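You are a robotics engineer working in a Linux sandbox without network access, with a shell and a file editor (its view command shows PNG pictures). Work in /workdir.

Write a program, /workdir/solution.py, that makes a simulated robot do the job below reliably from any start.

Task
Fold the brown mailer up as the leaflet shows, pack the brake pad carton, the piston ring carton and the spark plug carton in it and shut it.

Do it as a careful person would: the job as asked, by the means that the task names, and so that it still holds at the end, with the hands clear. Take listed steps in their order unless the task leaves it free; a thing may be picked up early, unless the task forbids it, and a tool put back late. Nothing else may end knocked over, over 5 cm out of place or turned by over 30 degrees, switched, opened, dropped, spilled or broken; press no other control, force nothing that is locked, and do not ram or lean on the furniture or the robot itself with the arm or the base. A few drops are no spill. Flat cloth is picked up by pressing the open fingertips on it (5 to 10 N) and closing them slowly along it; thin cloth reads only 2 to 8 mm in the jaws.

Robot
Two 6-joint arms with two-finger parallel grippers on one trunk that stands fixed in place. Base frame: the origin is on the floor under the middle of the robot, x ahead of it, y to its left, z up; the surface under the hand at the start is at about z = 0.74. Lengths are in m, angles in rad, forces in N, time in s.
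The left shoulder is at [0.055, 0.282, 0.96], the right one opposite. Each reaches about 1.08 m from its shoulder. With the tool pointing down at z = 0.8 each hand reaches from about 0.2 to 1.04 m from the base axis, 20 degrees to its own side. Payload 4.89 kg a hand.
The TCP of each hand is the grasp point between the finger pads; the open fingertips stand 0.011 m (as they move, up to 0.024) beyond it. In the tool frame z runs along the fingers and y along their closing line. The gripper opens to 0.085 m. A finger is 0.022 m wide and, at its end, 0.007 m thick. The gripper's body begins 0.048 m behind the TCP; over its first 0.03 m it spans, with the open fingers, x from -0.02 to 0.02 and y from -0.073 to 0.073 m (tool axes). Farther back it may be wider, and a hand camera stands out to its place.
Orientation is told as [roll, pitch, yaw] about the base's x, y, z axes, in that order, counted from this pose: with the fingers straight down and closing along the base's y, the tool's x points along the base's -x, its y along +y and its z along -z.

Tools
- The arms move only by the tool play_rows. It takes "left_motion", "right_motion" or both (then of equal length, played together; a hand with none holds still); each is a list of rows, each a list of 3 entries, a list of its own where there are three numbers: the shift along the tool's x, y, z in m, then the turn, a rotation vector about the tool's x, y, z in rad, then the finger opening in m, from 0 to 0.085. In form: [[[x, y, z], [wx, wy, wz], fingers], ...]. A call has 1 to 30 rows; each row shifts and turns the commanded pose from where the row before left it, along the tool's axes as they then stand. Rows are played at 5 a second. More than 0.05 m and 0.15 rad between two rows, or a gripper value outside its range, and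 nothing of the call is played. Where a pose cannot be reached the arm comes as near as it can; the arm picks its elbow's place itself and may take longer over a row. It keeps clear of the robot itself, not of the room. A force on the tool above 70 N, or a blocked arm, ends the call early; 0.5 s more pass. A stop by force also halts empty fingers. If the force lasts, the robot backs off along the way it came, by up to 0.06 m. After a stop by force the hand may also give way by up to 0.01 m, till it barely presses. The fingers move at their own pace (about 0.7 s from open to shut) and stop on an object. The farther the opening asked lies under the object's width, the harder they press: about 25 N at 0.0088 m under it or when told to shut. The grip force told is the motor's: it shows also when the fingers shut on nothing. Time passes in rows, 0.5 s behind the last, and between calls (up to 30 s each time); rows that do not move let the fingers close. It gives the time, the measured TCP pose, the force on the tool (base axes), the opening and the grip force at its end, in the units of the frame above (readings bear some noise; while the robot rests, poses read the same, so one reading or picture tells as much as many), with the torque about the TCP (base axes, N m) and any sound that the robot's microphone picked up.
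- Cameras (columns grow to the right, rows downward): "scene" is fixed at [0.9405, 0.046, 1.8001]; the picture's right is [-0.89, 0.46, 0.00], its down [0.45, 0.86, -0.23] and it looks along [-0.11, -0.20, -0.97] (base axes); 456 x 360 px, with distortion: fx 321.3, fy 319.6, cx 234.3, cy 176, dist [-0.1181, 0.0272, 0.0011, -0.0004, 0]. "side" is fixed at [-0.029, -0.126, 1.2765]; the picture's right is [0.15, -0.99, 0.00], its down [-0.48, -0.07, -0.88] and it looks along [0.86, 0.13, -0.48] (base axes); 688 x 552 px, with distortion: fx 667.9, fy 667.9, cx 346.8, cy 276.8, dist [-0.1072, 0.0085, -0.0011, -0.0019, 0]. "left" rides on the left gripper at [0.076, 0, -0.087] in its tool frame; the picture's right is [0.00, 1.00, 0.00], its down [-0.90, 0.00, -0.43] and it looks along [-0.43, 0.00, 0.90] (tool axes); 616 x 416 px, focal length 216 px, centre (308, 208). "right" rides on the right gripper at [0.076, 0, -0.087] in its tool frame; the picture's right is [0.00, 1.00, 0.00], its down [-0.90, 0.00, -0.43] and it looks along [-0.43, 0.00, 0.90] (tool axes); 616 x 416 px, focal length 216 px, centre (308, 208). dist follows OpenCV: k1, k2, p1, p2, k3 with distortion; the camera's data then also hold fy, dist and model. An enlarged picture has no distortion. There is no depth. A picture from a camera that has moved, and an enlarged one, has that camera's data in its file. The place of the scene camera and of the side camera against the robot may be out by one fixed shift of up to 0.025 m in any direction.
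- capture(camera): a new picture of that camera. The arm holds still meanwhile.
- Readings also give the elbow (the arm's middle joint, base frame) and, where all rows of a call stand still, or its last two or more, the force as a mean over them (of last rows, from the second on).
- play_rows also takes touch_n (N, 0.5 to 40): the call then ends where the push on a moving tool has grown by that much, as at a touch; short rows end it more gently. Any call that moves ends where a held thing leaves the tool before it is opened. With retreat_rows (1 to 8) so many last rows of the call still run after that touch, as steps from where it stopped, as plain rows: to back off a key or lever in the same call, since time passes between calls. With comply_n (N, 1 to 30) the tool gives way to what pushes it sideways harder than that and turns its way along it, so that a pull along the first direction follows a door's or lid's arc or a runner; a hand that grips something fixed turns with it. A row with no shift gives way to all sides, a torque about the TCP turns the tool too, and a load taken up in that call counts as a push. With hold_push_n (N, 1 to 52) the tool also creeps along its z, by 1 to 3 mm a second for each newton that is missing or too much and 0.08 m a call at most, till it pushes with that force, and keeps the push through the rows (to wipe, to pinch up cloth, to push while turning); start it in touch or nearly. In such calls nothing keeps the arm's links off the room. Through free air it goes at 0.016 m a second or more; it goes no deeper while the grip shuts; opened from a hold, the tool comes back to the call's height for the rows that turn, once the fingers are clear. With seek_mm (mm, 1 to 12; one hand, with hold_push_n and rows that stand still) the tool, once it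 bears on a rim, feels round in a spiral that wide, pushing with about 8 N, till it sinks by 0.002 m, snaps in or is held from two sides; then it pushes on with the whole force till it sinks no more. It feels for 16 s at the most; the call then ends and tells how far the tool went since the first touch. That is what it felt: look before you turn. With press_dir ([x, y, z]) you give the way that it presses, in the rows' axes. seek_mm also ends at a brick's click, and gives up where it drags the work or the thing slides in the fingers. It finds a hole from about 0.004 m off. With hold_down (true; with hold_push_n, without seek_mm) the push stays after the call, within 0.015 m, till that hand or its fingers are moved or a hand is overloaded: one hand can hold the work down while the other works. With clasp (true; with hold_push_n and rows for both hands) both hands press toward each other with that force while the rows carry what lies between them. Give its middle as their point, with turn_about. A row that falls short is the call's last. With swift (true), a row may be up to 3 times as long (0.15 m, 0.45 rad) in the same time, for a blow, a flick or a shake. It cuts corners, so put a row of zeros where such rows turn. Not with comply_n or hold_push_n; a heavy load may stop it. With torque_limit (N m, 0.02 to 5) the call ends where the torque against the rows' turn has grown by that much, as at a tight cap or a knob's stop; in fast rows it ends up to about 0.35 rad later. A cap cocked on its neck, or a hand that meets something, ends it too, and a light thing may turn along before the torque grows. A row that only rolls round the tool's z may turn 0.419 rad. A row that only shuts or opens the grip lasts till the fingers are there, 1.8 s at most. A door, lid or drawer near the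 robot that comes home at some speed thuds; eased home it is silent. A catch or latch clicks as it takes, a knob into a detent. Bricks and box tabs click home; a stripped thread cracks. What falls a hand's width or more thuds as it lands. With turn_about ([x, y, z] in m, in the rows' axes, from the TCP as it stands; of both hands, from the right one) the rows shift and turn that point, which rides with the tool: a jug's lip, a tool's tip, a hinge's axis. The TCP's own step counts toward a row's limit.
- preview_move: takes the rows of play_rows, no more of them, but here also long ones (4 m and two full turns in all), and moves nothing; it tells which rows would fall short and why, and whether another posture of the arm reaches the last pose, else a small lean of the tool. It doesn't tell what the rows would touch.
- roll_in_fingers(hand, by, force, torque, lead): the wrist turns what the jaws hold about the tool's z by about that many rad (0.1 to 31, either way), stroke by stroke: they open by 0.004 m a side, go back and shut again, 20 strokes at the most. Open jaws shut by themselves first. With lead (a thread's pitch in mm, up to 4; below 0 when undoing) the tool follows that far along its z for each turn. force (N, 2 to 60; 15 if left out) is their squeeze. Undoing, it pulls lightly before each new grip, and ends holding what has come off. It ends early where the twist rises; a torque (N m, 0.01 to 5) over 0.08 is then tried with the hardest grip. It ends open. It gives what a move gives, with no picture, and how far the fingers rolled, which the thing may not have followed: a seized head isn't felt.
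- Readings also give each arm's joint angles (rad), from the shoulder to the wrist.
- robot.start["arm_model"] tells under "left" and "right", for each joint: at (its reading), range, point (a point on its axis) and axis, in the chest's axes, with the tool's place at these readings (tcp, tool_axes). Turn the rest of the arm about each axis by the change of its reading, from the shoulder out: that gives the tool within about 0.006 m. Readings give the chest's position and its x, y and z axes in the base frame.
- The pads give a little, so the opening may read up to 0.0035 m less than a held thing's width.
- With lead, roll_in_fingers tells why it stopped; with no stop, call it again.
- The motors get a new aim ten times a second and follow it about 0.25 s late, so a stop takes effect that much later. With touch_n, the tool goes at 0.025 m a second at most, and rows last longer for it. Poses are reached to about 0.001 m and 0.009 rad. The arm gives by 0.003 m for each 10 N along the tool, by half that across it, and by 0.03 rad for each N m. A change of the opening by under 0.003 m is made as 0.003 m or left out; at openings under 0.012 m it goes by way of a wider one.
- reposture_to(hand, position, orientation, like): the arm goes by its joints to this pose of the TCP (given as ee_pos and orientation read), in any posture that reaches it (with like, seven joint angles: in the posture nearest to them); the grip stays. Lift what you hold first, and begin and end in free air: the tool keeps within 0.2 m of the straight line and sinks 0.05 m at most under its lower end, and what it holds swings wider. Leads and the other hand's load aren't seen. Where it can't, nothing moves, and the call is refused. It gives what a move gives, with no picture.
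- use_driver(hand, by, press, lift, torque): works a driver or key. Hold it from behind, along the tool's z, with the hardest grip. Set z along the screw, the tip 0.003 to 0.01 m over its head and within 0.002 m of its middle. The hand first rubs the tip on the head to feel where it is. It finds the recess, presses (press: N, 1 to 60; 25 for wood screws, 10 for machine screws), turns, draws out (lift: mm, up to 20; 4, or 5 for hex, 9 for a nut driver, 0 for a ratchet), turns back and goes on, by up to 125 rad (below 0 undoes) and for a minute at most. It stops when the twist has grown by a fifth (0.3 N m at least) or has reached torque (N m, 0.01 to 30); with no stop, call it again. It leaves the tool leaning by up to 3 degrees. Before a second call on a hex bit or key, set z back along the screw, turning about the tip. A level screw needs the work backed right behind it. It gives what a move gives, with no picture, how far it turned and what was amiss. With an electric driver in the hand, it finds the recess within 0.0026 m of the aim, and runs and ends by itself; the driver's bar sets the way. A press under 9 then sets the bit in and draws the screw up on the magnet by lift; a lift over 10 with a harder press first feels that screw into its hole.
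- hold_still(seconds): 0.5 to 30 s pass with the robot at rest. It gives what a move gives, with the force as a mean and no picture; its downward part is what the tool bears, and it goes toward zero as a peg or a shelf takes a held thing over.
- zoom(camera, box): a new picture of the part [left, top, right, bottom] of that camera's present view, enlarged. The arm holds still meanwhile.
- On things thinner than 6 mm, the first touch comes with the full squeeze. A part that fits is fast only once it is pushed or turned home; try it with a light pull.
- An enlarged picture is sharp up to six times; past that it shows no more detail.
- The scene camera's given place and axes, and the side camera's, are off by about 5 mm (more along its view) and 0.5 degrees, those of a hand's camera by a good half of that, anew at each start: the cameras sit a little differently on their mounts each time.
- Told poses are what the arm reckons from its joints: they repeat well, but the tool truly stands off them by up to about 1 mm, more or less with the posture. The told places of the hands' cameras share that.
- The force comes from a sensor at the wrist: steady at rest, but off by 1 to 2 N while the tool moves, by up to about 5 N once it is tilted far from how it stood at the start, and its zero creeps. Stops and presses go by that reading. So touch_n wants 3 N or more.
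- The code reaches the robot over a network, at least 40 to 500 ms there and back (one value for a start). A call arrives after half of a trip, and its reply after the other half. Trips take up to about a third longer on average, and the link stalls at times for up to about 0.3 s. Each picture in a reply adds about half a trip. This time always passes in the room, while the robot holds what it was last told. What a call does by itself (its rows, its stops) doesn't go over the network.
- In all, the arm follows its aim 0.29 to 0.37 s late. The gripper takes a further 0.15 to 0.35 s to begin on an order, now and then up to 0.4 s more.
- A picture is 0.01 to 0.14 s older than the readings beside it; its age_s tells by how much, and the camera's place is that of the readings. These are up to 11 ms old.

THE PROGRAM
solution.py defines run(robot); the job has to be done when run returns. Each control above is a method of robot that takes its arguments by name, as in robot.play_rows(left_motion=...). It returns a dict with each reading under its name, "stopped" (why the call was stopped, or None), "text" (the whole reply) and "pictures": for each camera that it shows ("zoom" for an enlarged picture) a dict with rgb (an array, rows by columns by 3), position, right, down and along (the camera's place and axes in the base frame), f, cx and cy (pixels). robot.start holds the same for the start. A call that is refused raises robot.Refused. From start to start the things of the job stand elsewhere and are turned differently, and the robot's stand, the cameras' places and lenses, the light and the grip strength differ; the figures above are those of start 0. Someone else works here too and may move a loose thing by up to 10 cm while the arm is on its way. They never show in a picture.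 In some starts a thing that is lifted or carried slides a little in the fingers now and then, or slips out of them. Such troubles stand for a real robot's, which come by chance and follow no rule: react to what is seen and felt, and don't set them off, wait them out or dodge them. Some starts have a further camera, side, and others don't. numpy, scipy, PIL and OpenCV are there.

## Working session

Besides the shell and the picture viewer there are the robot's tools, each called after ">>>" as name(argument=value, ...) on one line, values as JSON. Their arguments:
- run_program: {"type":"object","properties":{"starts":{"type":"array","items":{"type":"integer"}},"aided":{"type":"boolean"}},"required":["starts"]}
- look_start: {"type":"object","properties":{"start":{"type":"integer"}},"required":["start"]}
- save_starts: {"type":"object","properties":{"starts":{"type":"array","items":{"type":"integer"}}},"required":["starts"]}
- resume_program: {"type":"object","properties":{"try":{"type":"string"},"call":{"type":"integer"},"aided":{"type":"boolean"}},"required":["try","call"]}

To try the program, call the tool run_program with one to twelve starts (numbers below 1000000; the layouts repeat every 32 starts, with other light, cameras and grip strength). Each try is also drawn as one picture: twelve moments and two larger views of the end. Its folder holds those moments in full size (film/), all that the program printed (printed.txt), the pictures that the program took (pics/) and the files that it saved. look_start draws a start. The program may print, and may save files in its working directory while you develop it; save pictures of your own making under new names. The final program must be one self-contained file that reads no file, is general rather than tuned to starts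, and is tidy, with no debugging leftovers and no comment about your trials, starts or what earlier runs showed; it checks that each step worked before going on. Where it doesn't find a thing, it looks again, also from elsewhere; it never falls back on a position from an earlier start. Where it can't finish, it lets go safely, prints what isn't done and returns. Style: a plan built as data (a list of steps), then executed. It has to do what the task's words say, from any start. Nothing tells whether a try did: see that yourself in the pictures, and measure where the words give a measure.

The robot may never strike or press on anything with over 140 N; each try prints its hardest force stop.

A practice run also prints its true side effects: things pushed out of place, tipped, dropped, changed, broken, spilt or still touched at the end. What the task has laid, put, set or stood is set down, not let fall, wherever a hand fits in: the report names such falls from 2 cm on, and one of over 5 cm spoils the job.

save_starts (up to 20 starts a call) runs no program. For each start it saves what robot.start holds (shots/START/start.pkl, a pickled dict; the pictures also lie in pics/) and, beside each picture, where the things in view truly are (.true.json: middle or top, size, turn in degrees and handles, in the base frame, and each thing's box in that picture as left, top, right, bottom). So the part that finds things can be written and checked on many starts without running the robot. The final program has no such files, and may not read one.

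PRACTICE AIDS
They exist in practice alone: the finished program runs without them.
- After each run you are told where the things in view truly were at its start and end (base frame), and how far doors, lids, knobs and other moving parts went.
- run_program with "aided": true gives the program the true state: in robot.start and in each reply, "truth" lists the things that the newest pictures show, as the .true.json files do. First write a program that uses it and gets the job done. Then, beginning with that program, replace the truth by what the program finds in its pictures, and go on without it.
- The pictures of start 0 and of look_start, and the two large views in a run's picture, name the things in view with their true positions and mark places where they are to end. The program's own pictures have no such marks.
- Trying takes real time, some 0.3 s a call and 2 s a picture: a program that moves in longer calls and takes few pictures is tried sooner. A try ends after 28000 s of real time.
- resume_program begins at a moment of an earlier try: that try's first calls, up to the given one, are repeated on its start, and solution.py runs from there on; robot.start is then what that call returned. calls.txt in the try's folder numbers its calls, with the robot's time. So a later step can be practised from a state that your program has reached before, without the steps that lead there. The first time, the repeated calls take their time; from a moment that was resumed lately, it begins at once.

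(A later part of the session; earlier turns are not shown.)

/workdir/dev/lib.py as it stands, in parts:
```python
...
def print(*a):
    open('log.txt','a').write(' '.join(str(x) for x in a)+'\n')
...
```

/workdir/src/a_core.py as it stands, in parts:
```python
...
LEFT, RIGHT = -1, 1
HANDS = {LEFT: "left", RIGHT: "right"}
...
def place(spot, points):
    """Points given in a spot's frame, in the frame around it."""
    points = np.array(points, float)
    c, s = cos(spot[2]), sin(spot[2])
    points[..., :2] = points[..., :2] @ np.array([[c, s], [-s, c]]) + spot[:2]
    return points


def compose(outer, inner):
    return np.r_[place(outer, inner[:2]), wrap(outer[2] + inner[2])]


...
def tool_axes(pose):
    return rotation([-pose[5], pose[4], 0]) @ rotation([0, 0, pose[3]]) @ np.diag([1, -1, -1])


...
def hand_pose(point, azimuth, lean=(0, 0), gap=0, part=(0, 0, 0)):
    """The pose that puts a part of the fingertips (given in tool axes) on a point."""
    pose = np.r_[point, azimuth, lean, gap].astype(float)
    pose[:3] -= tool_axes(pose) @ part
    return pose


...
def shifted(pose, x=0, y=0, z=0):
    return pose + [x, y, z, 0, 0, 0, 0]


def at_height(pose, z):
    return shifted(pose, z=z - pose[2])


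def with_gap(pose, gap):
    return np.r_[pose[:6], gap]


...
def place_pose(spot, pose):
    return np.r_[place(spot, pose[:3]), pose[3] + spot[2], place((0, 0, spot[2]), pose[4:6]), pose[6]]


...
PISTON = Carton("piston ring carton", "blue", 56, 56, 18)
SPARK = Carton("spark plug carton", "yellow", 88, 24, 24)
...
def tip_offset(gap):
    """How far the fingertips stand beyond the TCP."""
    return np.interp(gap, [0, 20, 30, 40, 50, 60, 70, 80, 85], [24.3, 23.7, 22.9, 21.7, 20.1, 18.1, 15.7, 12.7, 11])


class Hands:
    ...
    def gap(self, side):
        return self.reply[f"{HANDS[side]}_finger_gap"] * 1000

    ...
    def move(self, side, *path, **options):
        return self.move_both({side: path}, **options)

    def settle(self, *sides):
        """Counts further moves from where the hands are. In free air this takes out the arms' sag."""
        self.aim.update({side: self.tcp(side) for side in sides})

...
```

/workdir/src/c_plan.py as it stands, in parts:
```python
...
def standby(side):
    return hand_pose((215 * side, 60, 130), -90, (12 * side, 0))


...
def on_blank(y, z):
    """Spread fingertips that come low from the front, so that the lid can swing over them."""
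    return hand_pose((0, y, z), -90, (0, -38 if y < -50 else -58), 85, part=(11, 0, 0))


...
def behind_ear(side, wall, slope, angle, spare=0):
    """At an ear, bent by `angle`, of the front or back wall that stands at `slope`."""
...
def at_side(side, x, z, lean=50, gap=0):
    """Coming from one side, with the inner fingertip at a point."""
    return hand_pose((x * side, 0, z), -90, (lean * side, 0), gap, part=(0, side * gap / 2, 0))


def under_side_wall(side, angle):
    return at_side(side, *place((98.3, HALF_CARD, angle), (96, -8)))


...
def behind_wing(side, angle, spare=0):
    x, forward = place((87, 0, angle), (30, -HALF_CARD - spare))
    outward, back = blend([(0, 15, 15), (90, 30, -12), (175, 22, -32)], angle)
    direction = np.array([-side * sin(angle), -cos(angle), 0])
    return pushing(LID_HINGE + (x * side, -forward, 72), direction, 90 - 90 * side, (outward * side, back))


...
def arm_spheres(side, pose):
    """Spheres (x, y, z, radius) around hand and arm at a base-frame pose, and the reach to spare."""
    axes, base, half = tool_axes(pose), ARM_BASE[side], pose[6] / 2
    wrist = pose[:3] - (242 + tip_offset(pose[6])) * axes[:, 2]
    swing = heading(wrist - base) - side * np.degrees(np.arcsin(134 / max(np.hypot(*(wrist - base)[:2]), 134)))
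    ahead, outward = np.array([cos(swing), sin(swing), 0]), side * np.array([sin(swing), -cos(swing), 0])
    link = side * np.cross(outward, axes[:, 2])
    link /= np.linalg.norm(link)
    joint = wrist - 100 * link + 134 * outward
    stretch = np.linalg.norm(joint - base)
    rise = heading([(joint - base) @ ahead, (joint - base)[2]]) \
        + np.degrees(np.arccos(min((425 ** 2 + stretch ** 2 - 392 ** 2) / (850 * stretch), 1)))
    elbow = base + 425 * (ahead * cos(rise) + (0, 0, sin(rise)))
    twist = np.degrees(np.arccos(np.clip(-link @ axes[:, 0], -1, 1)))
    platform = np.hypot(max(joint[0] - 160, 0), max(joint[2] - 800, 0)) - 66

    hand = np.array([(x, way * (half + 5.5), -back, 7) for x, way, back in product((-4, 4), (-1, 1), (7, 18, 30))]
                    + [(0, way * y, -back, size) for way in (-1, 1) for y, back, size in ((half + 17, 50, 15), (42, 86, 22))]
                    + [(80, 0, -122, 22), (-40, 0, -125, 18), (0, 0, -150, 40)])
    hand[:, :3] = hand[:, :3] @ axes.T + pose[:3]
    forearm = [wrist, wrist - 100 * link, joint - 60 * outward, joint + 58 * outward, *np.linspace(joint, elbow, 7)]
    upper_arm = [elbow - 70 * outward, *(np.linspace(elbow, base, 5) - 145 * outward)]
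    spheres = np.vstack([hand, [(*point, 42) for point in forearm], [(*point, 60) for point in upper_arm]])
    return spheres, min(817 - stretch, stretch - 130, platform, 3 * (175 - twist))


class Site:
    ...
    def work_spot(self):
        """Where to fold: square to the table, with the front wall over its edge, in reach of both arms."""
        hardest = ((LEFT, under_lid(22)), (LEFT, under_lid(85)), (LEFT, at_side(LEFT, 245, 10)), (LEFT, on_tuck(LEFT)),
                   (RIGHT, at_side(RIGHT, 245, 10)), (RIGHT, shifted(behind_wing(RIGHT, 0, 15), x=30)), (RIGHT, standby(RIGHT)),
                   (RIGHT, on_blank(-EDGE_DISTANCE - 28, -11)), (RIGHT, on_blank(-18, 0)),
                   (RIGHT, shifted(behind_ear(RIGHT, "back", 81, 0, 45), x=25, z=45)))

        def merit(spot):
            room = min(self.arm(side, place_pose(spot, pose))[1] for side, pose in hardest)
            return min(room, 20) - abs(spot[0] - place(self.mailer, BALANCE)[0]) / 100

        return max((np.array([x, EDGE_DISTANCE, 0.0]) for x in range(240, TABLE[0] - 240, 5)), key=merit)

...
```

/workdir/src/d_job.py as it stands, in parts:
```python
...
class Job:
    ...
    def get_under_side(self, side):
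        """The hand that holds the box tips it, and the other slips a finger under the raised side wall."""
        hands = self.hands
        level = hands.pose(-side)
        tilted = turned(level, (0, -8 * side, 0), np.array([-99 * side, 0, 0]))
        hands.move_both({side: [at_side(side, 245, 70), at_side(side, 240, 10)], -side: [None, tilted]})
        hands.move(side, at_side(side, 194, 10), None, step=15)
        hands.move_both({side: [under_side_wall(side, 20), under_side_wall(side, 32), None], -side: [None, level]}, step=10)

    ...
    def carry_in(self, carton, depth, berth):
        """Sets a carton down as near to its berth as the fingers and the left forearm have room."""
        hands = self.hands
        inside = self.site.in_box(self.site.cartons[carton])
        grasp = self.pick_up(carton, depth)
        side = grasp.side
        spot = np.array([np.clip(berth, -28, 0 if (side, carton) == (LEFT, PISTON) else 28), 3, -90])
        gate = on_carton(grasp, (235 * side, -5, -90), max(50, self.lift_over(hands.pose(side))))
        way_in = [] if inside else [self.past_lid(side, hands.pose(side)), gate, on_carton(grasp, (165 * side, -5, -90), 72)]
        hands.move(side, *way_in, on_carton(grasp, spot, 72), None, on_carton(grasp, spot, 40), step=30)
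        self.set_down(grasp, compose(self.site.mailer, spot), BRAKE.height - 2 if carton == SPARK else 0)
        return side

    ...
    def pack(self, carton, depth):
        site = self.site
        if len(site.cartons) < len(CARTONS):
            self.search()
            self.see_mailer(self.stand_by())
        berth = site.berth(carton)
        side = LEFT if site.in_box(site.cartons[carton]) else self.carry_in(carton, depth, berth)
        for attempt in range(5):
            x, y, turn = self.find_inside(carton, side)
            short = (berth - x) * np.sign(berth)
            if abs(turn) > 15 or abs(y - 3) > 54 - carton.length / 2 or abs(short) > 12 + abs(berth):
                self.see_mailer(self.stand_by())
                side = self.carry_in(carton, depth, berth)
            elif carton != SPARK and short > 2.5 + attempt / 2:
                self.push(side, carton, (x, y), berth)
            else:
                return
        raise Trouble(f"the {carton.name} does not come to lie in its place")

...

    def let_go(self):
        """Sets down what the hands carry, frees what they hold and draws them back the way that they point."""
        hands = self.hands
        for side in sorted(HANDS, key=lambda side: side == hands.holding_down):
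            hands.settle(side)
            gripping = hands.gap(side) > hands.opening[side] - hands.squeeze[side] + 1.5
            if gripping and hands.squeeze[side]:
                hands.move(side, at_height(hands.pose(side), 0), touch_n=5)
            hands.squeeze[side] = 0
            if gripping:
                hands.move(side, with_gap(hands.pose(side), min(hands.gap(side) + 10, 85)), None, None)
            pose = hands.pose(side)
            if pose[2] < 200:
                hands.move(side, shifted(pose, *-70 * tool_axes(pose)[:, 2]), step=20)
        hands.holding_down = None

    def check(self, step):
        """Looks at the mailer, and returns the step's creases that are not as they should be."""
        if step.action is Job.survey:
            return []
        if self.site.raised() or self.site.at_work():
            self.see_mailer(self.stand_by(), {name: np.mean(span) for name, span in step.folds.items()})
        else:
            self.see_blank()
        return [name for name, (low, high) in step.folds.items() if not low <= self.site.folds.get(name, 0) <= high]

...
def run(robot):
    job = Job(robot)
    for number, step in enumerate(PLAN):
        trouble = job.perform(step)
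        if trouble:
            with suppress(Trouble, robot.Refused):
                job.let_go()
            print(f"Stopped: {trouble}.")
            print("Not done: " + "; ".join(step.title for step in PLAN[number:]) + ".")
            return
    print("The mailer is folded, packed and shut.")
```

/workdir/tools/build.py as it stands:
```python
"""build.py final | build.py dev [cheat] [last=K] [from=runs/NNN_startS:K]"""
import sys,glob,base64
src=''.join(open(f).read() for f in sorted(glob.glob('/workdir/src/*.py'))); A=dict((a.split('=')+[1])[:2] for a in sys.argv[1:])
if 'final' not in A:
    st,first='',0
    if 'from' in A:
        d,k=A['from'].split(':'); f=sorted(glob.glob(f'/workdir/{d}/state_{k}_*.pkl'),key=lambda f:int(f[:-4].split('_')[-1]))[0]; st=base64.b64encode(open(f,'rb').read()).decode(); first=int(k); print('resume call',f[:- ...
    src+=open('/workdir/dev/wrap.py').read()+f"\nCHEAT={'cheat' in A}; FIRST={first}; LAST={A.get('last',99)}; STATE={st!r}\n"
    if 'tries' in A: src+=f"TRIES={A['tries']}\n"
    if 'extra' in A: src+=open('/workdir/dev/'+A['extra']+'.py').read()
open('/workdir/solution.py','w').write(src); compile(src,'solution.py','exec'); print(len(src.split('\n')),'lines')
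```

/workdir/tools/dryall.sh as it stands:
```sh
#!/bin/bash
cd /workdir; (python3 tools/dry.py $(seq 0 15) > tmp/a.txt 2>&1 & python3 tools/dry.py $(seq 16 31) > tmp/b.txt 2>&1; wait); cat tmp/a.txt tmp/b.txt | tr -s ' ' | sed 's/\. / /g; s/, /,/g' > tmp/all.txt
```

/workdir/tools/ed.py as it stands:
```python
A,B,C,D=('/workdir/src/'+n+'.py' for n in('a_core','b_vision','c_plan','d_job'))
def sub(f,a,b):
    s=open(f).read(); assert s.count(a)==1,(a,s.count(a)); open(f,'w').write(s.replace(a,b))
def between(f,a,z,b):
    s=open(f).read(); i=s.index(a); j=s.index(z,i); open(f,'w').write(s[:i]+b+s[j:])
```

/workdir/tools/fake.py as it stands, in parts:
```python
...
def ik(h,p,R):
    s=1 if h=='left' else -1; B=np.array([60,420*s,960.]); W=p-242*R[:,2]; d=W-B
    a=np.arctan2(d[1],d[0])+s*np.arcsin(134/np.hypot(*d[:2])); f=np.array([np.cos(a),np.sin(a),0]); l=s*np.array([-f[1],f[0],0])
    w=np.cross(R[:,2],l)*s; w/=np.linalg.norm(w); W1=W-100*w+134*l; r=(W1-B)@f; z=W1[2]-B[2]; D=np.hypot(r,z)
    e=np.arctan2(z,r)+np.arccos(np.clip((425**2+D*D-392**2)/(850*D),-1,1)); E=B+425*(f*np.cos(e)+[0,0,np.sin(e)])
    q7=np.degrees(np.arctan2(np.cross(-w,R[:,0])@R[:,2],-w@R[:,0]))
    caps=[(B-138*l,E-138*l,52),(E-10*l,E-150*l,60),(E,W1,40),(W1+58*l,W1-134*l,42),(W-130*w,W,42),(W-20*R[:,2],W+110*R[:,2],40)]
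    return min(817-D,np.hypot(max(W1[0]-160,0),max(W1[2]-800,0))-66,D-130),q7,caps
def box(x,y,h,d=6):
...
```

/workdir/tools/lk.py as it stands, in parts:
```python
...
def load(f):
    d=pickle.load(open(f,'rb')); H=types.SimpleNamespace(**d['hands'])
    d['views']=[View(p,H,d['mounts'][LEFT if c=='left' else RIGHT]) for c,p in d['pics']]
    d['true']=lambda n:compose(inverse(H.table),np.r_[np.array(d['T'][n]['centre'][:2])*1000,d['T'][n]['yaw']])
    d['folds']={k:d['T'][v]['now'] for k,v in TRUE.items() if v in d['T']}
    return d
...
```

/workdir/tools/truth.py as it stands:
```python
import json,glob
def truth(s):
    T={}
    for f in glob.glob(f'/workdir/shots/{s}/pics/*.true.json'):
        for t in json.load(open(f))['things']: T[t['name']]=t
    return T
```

```bash
cd /workdir && cat > tmp/g30.py <<'E'
import sys,glob,pickle
sys.path[:0]=['/workdir/tools']
import fake as F
exec(''.join(open(f).read() for f in sorted(glob.glob('/workdir/src/*.py'))))
np.set_printoptions(precision=0,suppress=True,linewidth=200)
L=pickle.load(open('/workdir/tools/layouts.pkl','rb'))
seen=set()
W={}
for l in open('/workdir/tmp/all.txt'):
    if ' work ' in l: W[int(l.split()[0])]=float(l.split()[-1])
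for st in range(32):
    t=L[st]['table']; k=(*np.round(place((0,0,45),t[:2])),W[st])
    if k in seen: continue
    seen.add(k)
    for nm,pose in (('stop',at_side(LEFT,242,32.8)),('goal',at_side(LEFT,240,10))):
        if nm=='stop' and st!=30: continue
        p=shifted(place_pose(compose(t,(W[st],73,0)),pose),z=740); R=tool_axes(p); tcp=p[:3]-R[:,2]*tip_offset(0)
        m,q7,c=F.ik('left',tcp,R)
        print(st,k,nm,'tip',p[:3],'wrist',tcp-242*R[:,2],'W1',c[2][1],'E',c[2][0],'W2',c[4][0],'m',round(m))
E
python3 tmp/g30.py; python3 - <<'E'
import pickle
s=pickle.load(open('/workdir/shots/30/start.pkl','rb'))
print(s['arm_model']['left']); print([k for k in s]); print(s['text'][:1500])
E
```

```text
0 (np.float64(150.0), np.float64(300.0), 335.0) goal tip [437.  91. 750.] wrist [293. 235. 921.] W1 [251. 380. 851.] E [ 393.  351. 1215.] W2 [203. 253. 829.] m 38
1 (np.float64(200.0), np.float64(250.0), 330.0) goal tip [433.  23. 750.] wrist [289. 168. 921.] W1 [284. 317. 847.] E [ 358.  283. 1230.] W2 [210. 204. 824.] m 67
3 (np.float64(200.0), np.float64(300.0), 285.0) goal tip [437.  91. 750.] wrist [293. 235. 921.] W1 [251. 380. 851.] E [ 393.  351. 1215.] W2 [203. 253. 829.] m 38
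4 (np.float64(150.0), np.float64(200.0), 420.0) goal tip [426. -40. 750.] wrist [282. 104. 921.] W1 [305. 251. 845.] E [ 326.  237. 1236.] W2 [213. 152. 822.] m 86
7 (np.float64(250.0), np.float64(250.0), 280.0) goal tip [433.  23. 750.] wrist [289. 168. 921.] W1 [284. 317. 847.] E [ 358.  283. 1230.] W2 [210. 204. 824.] m 67
13 (np.float64(150.0), np.float64(300.0), 340.0) goal tip [441.  87. 750.] wrist [296. 231. 921.] W1 [256. 377. 850.] E [ 390.  348. 1217.] W2 [207. 251. 829.] m 42
19 (np.float64(150.0), np.float64(200.0), 395.0) goal tip [409. -23. 750.] wrist [264. 122. 921.] W1 [285. 269. 845.] E [ 330.  239. 1233.] W2 [194. 169. 822.] m 67
24 (np.float64(150.0), np.float64(250.0), 380.0) goal tip [433.  23. 750.] wrist [289. 168. 921.] W1 [284. 317. 847.] E [ 358.  283. 1230.] W2 [210. 204. 824.] m 67
26 (np.float64(250.0), np.float64(200.0), 320.0) goal tip [426. -40. 750.] wrist [282. 104. 921.] W1 [305. 251. 845.] E [ 326.  237. 1236.] W2 [213. 152. 822.] m 86
30 (np.float64(150.0), np.float64(350.0), 290.0) stop tip [439. 159. 773.] wrist [295. 303. 944.] W1 [206. 431. 883.] E [ 387.  445. 1230.] W2 [192. 296. 864.] m 29
30 (np.float64(150.0), np.float64(350.0), 290.0) goal tip [441. 158. 750.] wrist [296. 302. 921.] W1 [209. 430. 860.] E [ 415.  444. 1192.] W2 [194. 295. 841.] m 11
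{'at': [0.01326, 0.07051, 0.0, 1.75039, 1.82073, 1.56992, 0.01361], 'range': [[-2.96706, 2.96706], [-1.65806, 1.95477], [0.0, 0.0], [0.03491, 2.86234], [-1.15192, 4.76475], [-2.96706, 2.96706], [-3.05433, 3.05433]], 'point': [[0.06, 0.42, 0.0], [0.0582, 0.282, 0.0], [0.0582, 0.282, 0.0], [0.0899, 0.4126, 0.4239], [0.4696, 0.4076, 0.3269], [0.468, 0.2806, 0.3269], [0.5679, 0.2792, 0.2269]], 'axis': [[0.0, 0.0, -1.0], [0.0132, 0.9999, 0.0], [0.0, 0.0, 0.0], [0.0132, 0.9999, 0.0], [-0.0132, -0.9999, 0.0], [0.9999, -0.0132, -0.0001], [0.0001, 0.0008, 1.0]], 'slides': [False, False, False, False, False, False, False], 'tcp': [0.5679, 0.2791, 0.0848], 'tool_axes': [[-1.0, -0.0004, 0.0001], [-0.0004, 1.0, -0.0008], [-0.0001, -0.0008, -1.0]]}
['stopped', 'text', 'time', 'left_ee_pos', 'left_orientation', 'left_contact_force', 'left_ft_torque', 'left_finger_gap', 'left_finger_force', 'left_joint angles', 'left_elbow', 'right_ee_pos', 'right_orientation', 'right_contact_force', 'right_ft_torque', 'right_finger_gap', 'right_finger_force', 'right_joint angles', 'right_elbow', 'chest position', 'chest axes', 'pictures', 'arm_model']
time: 0.0
left_ee_pos: [0.5681, 0.279, 1.045]
left_orientation: [0.0, 0.0, 0.0]
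left_contact_force: [0.0, 0.0, 0.0]
left_ft_torque: [0.0, 0.0, 0.0]
left_finger_gap: 0.0851
left_finger_force: 0.1
left_joint angles: [0.014, 0.07, 0.0, 1.751, 1.82, 1.571, 0.014]
left_elbow: [0.0901, 0.413, 1.3838]
right_ee_pos: [0.5423, -0.2497, 1.024]
right_orientation: [0.0, 0.0, 0.0]
right_contact_force: [0.0, 0.0, 0.0]
right_ft_torque: [0.0, 0.0, 0.0]
right_finger_gap: 0.0851
right_finger_force: 0.0
right_joint angles: [0.075, 0.047, 0.0, 1.831, 1.878, 1.571, 0.075]
right_elbow: [0.079, -0.4121, 1.385]
chest position: [-0.0, -0.0001, 0.96]
chest axes: [[1.0, -0.0002, 0.0], [0.0002, 1.0, 0.0], [0.0, 0.0, 1.0]]
```

View /workdir/runs/057_start30/film/11_248s.png

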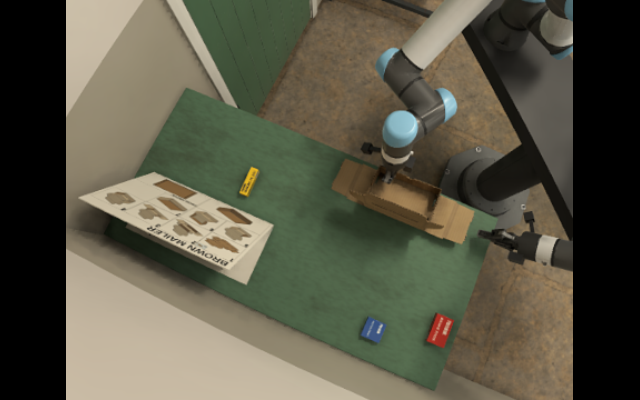

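```bash
cd /workdir && cat > tmp/g30.py <<'E'
import sys,glob,pickle
sys.path[:0]=['/workdir/tools']
import fake as F
exec(''.join(open(f).read() for f in sorted(glob.glob('/workdir/src/*.py'))))
np.set_printoptions(precision=0,suppress=True,linewidth=200)
L=pickle.load(open('/workdir/tools/layouts.pkl','rb'))
t=L[30]['table']; print(L[30]['leaflet'])
def geo(h,x,pose):
    p=shifted(place_pose(compose(t,(x,73,0)),pose),z=740); R=tool_axes(p); tcp=p[:3]-R[:,2]*tip_offset(p[6])
    m,q7,c=F.ik(h,tcp,R); W1=c[2][1]
    return round(m),round(np.hypot(W1[0]-60,abs(W1[1])-420)),round(W1[2])
for x in (290,300,310,320,330,340):
    print(x,'L',[geo('left',x,at_side(LEFT,a,z,l))[1:] for a,z,l in((245,70,50),(240,10,50),(240,10,45),(240,10,40),(228,10,45),(228,10,50))])
    print('    R',[geo('right',x,p)[0] for p in (at_side(RIGHT, 245, 10),at_side(RIGHT, 245, 70),at_side(RIGHT, 228, 10,45),shifted(behind_wing(RIGHT, 0, 15), x=30),standby(RIGHT),on_blank(-101,-11),on_blank(-18,0),shifted(behind_ear(RIGHT, "back", 81, 0, 45), x=25, z=45),hand_pose((190, 20, 245), 0, gap=60))])
E
python3 tmp/g30.py
```

```text
[ 624. 1068.  313.]
290 L [(143, 920), (149, 860), (163, 881), (178, 902), (177, 880), (163, 858)]
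    R [29, 25, 55, 12, 79, 174, 204, 8, 113]
300 L [(155, 919), (161, 858), (174, 880), (189, 901), (188, 879), (175, 857)]
    R [23, 18, 49, 8, 74, 178, 208, 3, 109]
310 L [(167, 918), (173, 857), (186, 879), (200, 900), (199, 878), (187, 856)]
    R [16, 12, 43, 4, 69, 182, 211, -1, 106]
320 L [(179, 916), (184, 856), (197, 878), (211, 900), (211, 877), (198, 855)]
    R [9, 5, 36, 0, 65, 186, 215, -6, 102]
330 L [(190, 916), (196, 855), (208, 878), (222, 899), (222, 877), (210, 854)]
    R [2, -2, 29, -3, 60, 190, 219, -10, 98]
340 L [(202, 915), (207, 854), (219, 877), (233, 898), (233, 876), (221, 853)]
    R [-4, -9, 23, -7, 55, 194, 223, -15, 94]
```

```bash
cd /workdir && cat > tmp/e.py <<'E'
exec(open('/workdir/tools/ed.py').read())
sub(C,"""    platform = np.hypot(max(joint[0] - 160, 0), max(joint[2] - 800, 0)) - 66
""","""    platform = np.hypot(max(joint[0] - 160, 0), max(joint[2] - 800, 0)) - 66
    column = np.linalg.norm(np.maximum(joint - base, (-np.inf, -np.inf, 0))) - 150
""")
sub(C,"min(817 - stretch, stretch - 130, platform,","min(817 - stretch, column, platform,")
sub(C,"""def under_side_wall(side, angle):""","""def beside_blank(side, z):
    return at_side(side, 240, z, lean=42)


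def under_side_wall(side, angle):""")
sub(C,"(LEFT, at_side(LEFT, 245, 10))","(LEFT, beside_blank(LEFT, 10))")
sub(C,"(RIGHT, at_side(RIGHT, 245, 10))","(RIGHT, beside_blank(RIGHT, 70))")
sub(D,"[at_side(side, 245, 70), at_side(side, 240, 10)]","[beside_blank(side, 70), beside_blank(side, 10)]")
sub(D,"hands.move(side, at_side(side, 194, 10), None, step=15)","hands.move(side, at_side(side, 210, 10), at_side(side, 194, 10), None, step=16)")
sub(D,"np.clip(berth, -28, 0 if (side, carton) == (LEFT, PISTON) else 28)","np.clip(berth, -28, -22 if (side, carton) == (LEFT, PISTON) else 28)")
between(D,"    def let_go(self):","    def check(self, step):",'''    def release(self, side):
        """Frees what a hand holds. A carton is set down first."""
        hands = self.hands
        gripping = hands.gap(side) > hands.opening[side] - hands.squeeze[side] + 1.5
        if gripping and hands.squeeze[side]:
            with suppress(Trouble):
                hands.move(side, at_height(hands.pose(side), 0), touch_n=5)
        hands.squeeze[side] = 0
        if gripping:
            hands.move(side, with_gap(hands.pose(side), min(hands.gap(side) + 10, 85)), None, None)

    def draw_back(self, side):
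        """Takes a low hand back the way that it points or, where it can't go there, up."""
        hands, pose = self.hands, self.hands.pose(side)
        if pose[2] < 200:
            try:
                hands.move(side, shifted(pose, *-70 * tool_axes(pose)[:, 2]), step=20)
            except Trouble:
                hands.move(side, at_height(hands.pose(side), pose[2] + 70), step=20)

    def let_go(self):
        hands = self.hands
        for side in sorted(HANDS, key=lambda side: side == hands.holding_down):
            hands.settle(side)
            for action in (self.release, self.draw_back):
                with suppress(Trouble):
                    action(side)
        hands.holding_down = None

''')
sub(D,"with suppress(Trouble, robot.Refused):\n                job.let_go()","with suppress(robot.Refused):\n                job.let_go()")
sub('/workdir/tools/fake.py',"D-130),q7","np.hypot(np.hypot(*(W1-B)[:2]),max(z,0))-150),q7")
E
python3 tmp/e.py
time bash tools/dryall.sh; grep -v '^ park\|^ slide' tmp/all.txt | cut -c1-150 | sed 's/:[0-9]*//g' | head -120
```

```text
0 [150 300.] [360 109 -19.] work 325.0
 #58 t142 stand_by<check mailer 2
 #67 t168 stand_by<check q7 38 mailer 2
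 TROUBLE the piston ring carton does not come to lie in its place
1 [200 250.] [412 99 12.] work 350.0
 #58 t142 stand_by<check mailer 2
 #67 t168 stand_by<check q7 30 mailer 2
 TROUBLE the piston ring carton does not come to lie in its place
2 [150 300.] [431 214 103.] work 325.0
 #66 t160 stand_by<check mailer 2
 #75 t186 stand_by<check q7 38 mailer 2
 TROUBLE the piston ring carton does not come to lie in its place
3 [200 300.] [466 134 21.] work 275.0
 #58 t144 stand_by<check mailer 2
 #67 t170 stand_by<check q7 38 mailer 2
 TROUBLE the piston ring carton does not come to lie in its place
4 [150 200.] [431 115 -2.] work 430.0
 #48 t124 stand_by<check mailer 2
 #57 t150 stand_by<check q7 25 mailer 2
 TROUBLE the piston ring carton does not come to lie in its place
5 [150 300.] [372 240 25.] work 325.0
 #66 t157 stand_by<check mailer 2
 #75 t183 stand_by<check q7 38 mailer 2
 TROUBLE the piston ring carton does not come to lie in its place
6 [200 250.] [ 407 169 -145.] work 350.0
 #75 t182 stand_by<check mailer 2
 #84 t208 stand_by<check q7 30 mailer 2
 TROUBLE the piston ring carton does not come to lie in its place
7 [250 250.] [302 186 -27.] work 300.0
 #68 t164 stand_by<check mailer 2
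 #77 t189 stand_by<check q7 30 mailer 2
 TROUBLE the piston ring carton does not come to lie in its place
8 [200 300.] [378 213 -7.] work 275.0
 #66 t157 stand_by<check mailer 2
 #75 t182 stand_by<check q7 38 mailer 2
 TROUBLE the piston ring carton does not come to lie in its place
9 [150 300.] [456 189 22.] work 325.0
 #76 t178 stand_by<check mailer 2
 #85 t204 stand_by<check q7 38 mailer 2
 TROUBLE the piston ring carton does not come to lie in its place
10 [150 200.] [479 172 7.] work 450.0
 #15 t33 pick_up<park reach 26 fixed 11 mailer 28
 #16 t34 pick_up<park reach 26 fixed 12 mailer 32
 #66 t156 stand_by<check mailer 2
 #75 t182 stand_by<check q7 24 mailer 2
 TROUBLE the piston ring carton does not come to lie in its place
11 [150 200.] [433 151 -19.] work 450.0
 #58 t142 stand_by<check mailer 2
 #67 t168 stand_by<check q7 24 mailer 2
 TROUBLE the piston ring carton does not come to lie in its place
12 [150 300.] [369 171 -6.] work 325.0
 #23 t50 slide<<lambda> reach 13 fixed 29
 #58 t146 stand_by<check mailer 2
 #67 t172 stand_by<check q7 38 mailer 2
 TROUBLE the piston ring carton does not come to lie in its place
13 [150 300.] [428 211 0.] work 310.0
 #66 t159 stand_by<check mailer 2
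 #75 t185 stand_by<check q7 38 mailer 2
 TROUBLE the piston ring carton does not come to lie in its place
14 [150 300.] [460 141 20.] work 325.0
 #58 t145 stand_by<check mailer 2
 #67 t171 stand_by<check q7 38 mailer 2
 TROUBLE the piston ring carton does not come to lie in its place
15 [150 300.] [431 198 16.] work 325.0
 #66 t155 stand_by<check mailer 2
 #75 t181 stand_by<check q7 38 mailer 2
 TROUBLE the piston ring carton does not come to lie in its place
16 [150 300.] [414 127 12.] work 340.0
 #32 t64 slide<<lambda> q7 36 fixed 14 mailer 30
 #34 t67 slide<<lambda> q7 36 fixed 7 mailer 14
 #35 t69 slide<<lambda> q7 36 fixed 7 mailer 3
 #66 t158 stand_by<check mailer 2
 #75 t183 stand_by<check q7 37 mailer 2
 TROUBLE the piston ring carton does not come to lie in its place
17 [150 300.] [383 189 -15.] work 325.0
 #58 t143 stand_by<check mailer 2
 #67 t168 stand_by<check q7 38 mailer 2
 TROUBLE the piston ring carton does not come to lie in its place
18 [150 300.] [345 203 -18.] work 325.0
 #68 t164 stand_by<check mailer 2
 #77 t190 stand_by<check q7 38 mailer 2
 TROUBLE the piston ring carton does not come to lie in its place
19 [150 200.] [384 166 -15.] work 395.0
 #58 t143 stand_by<check mailer 2
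 #67 t169 stand_by<check q7 26 mailer 2
 TROUBLE the piston ring carton does not come to lie in its place
20 [200 250.] [376 156 -62.] work 350.0
 #66 t159 stand_by<check mailer 2
 #75 t185 stand_by<check q7 30 mailer 2
 TROUBLE the piston ring carton does not come to lie in its place
21 [250 250.] [ 305 191 -126.] work 300.0
 #75 t179 stand_by<check mailer 2
 #84 t205 stand_by<check q7 30 mailer 2
 TROUBLE the piston ring carton does not come to lie in its place
22 [150 200.] [435 175 18.] work 420.0
 #48 t127 stand_by<check mailer 2
 #57 t153 stand_by<check q7 25 mailer 2
 TROUBLE the piston ring carton does not come to lie in its place
23 [200 300.] [525 131 35.] work 275.0
 #66 t162 stand_by<check mailer 2
 #75 t187 stand_by<check q7 38 mailer 2
 TROUBLE the piston ring carton does not come to lie in its place
24 [150 250.] [483 268 128.] work 400.0
 #56 t145 stand_by<check mailer 2
 #65 t170 stand_by<check q7 30 mailer 2
 TROUBLE the piston ring carton does not come to lie in its place
25 [250 250.] [382 149 -36.] work 300.0
 #58 t145 stand_by<check mailer 2
 #67 t170 stand_by<check q7 30 mailer 2
 TROUBLE the piston ring carton does not come to lie in its place
26 [250 200.] [405 126 2.] work 350.0
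 #68 t160 stand_by<check mailer 2
 #77 t186 stand_by<check q7 24 mailer 2
 TROUBLE the piston ring carton does not come to lie in its place
27 [250 250.] [ 273 276 -116.] work 300.0
 #13 t34 slide<<lambda> reach 14
 #65 t164 stand_by<check mailer 2
 #74 t189 stand_by<check q7 30 mailer 2
 TROUBLE the piston ring carton does not come to lie in its place
28 [150 300.] [424 236 129.] work 325.0
real	4m47.368s
user	9m27.561s
sys	0m0.270s
```

```bash
cd /workdir && cat > tmp/e.py <<'E'
exec(open('/workdir/tools/ed.py').read())
sub(D,"""            if abs(turn) > 15 or abs(y - 3) > 54 - carton.length / 2 or abs(short) > 12 + abs(berth):
""","""            astray = abs(short) > (12 if carton == SPARK else abs(berth) + 33)
            if astray or abs(turn) > 15 or abs(y - 3) > 54 - carton.length / 2:
""")
E
python3 tmp/e.py; python3 tools/dry.py 30 | cut -c1-200; python3 tools/build.py dev
```

```text
30 [150. 350.] [461. 128.  -7.] work 285.0
  #58 t145 stand_by:1085<check:1500 mailer 2
  #61 t154 sweep_ears:1248<fold_right_ears:1256 reach 10 mailer 27
  #67 t171 stand_by:1085<check:1500 mailer 2
  #162 t370 fold_wing:1425 reach 13 mailer 10
    park red->[ 55. 380.] park blue->[230. 455.] slide[(-120, 122, 0, 0), (120, 122, 0, 18)]->[285.  73.   0.] yellow:24,0,+24 | calls 199 time 461 cpu 9
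1661 lines
```

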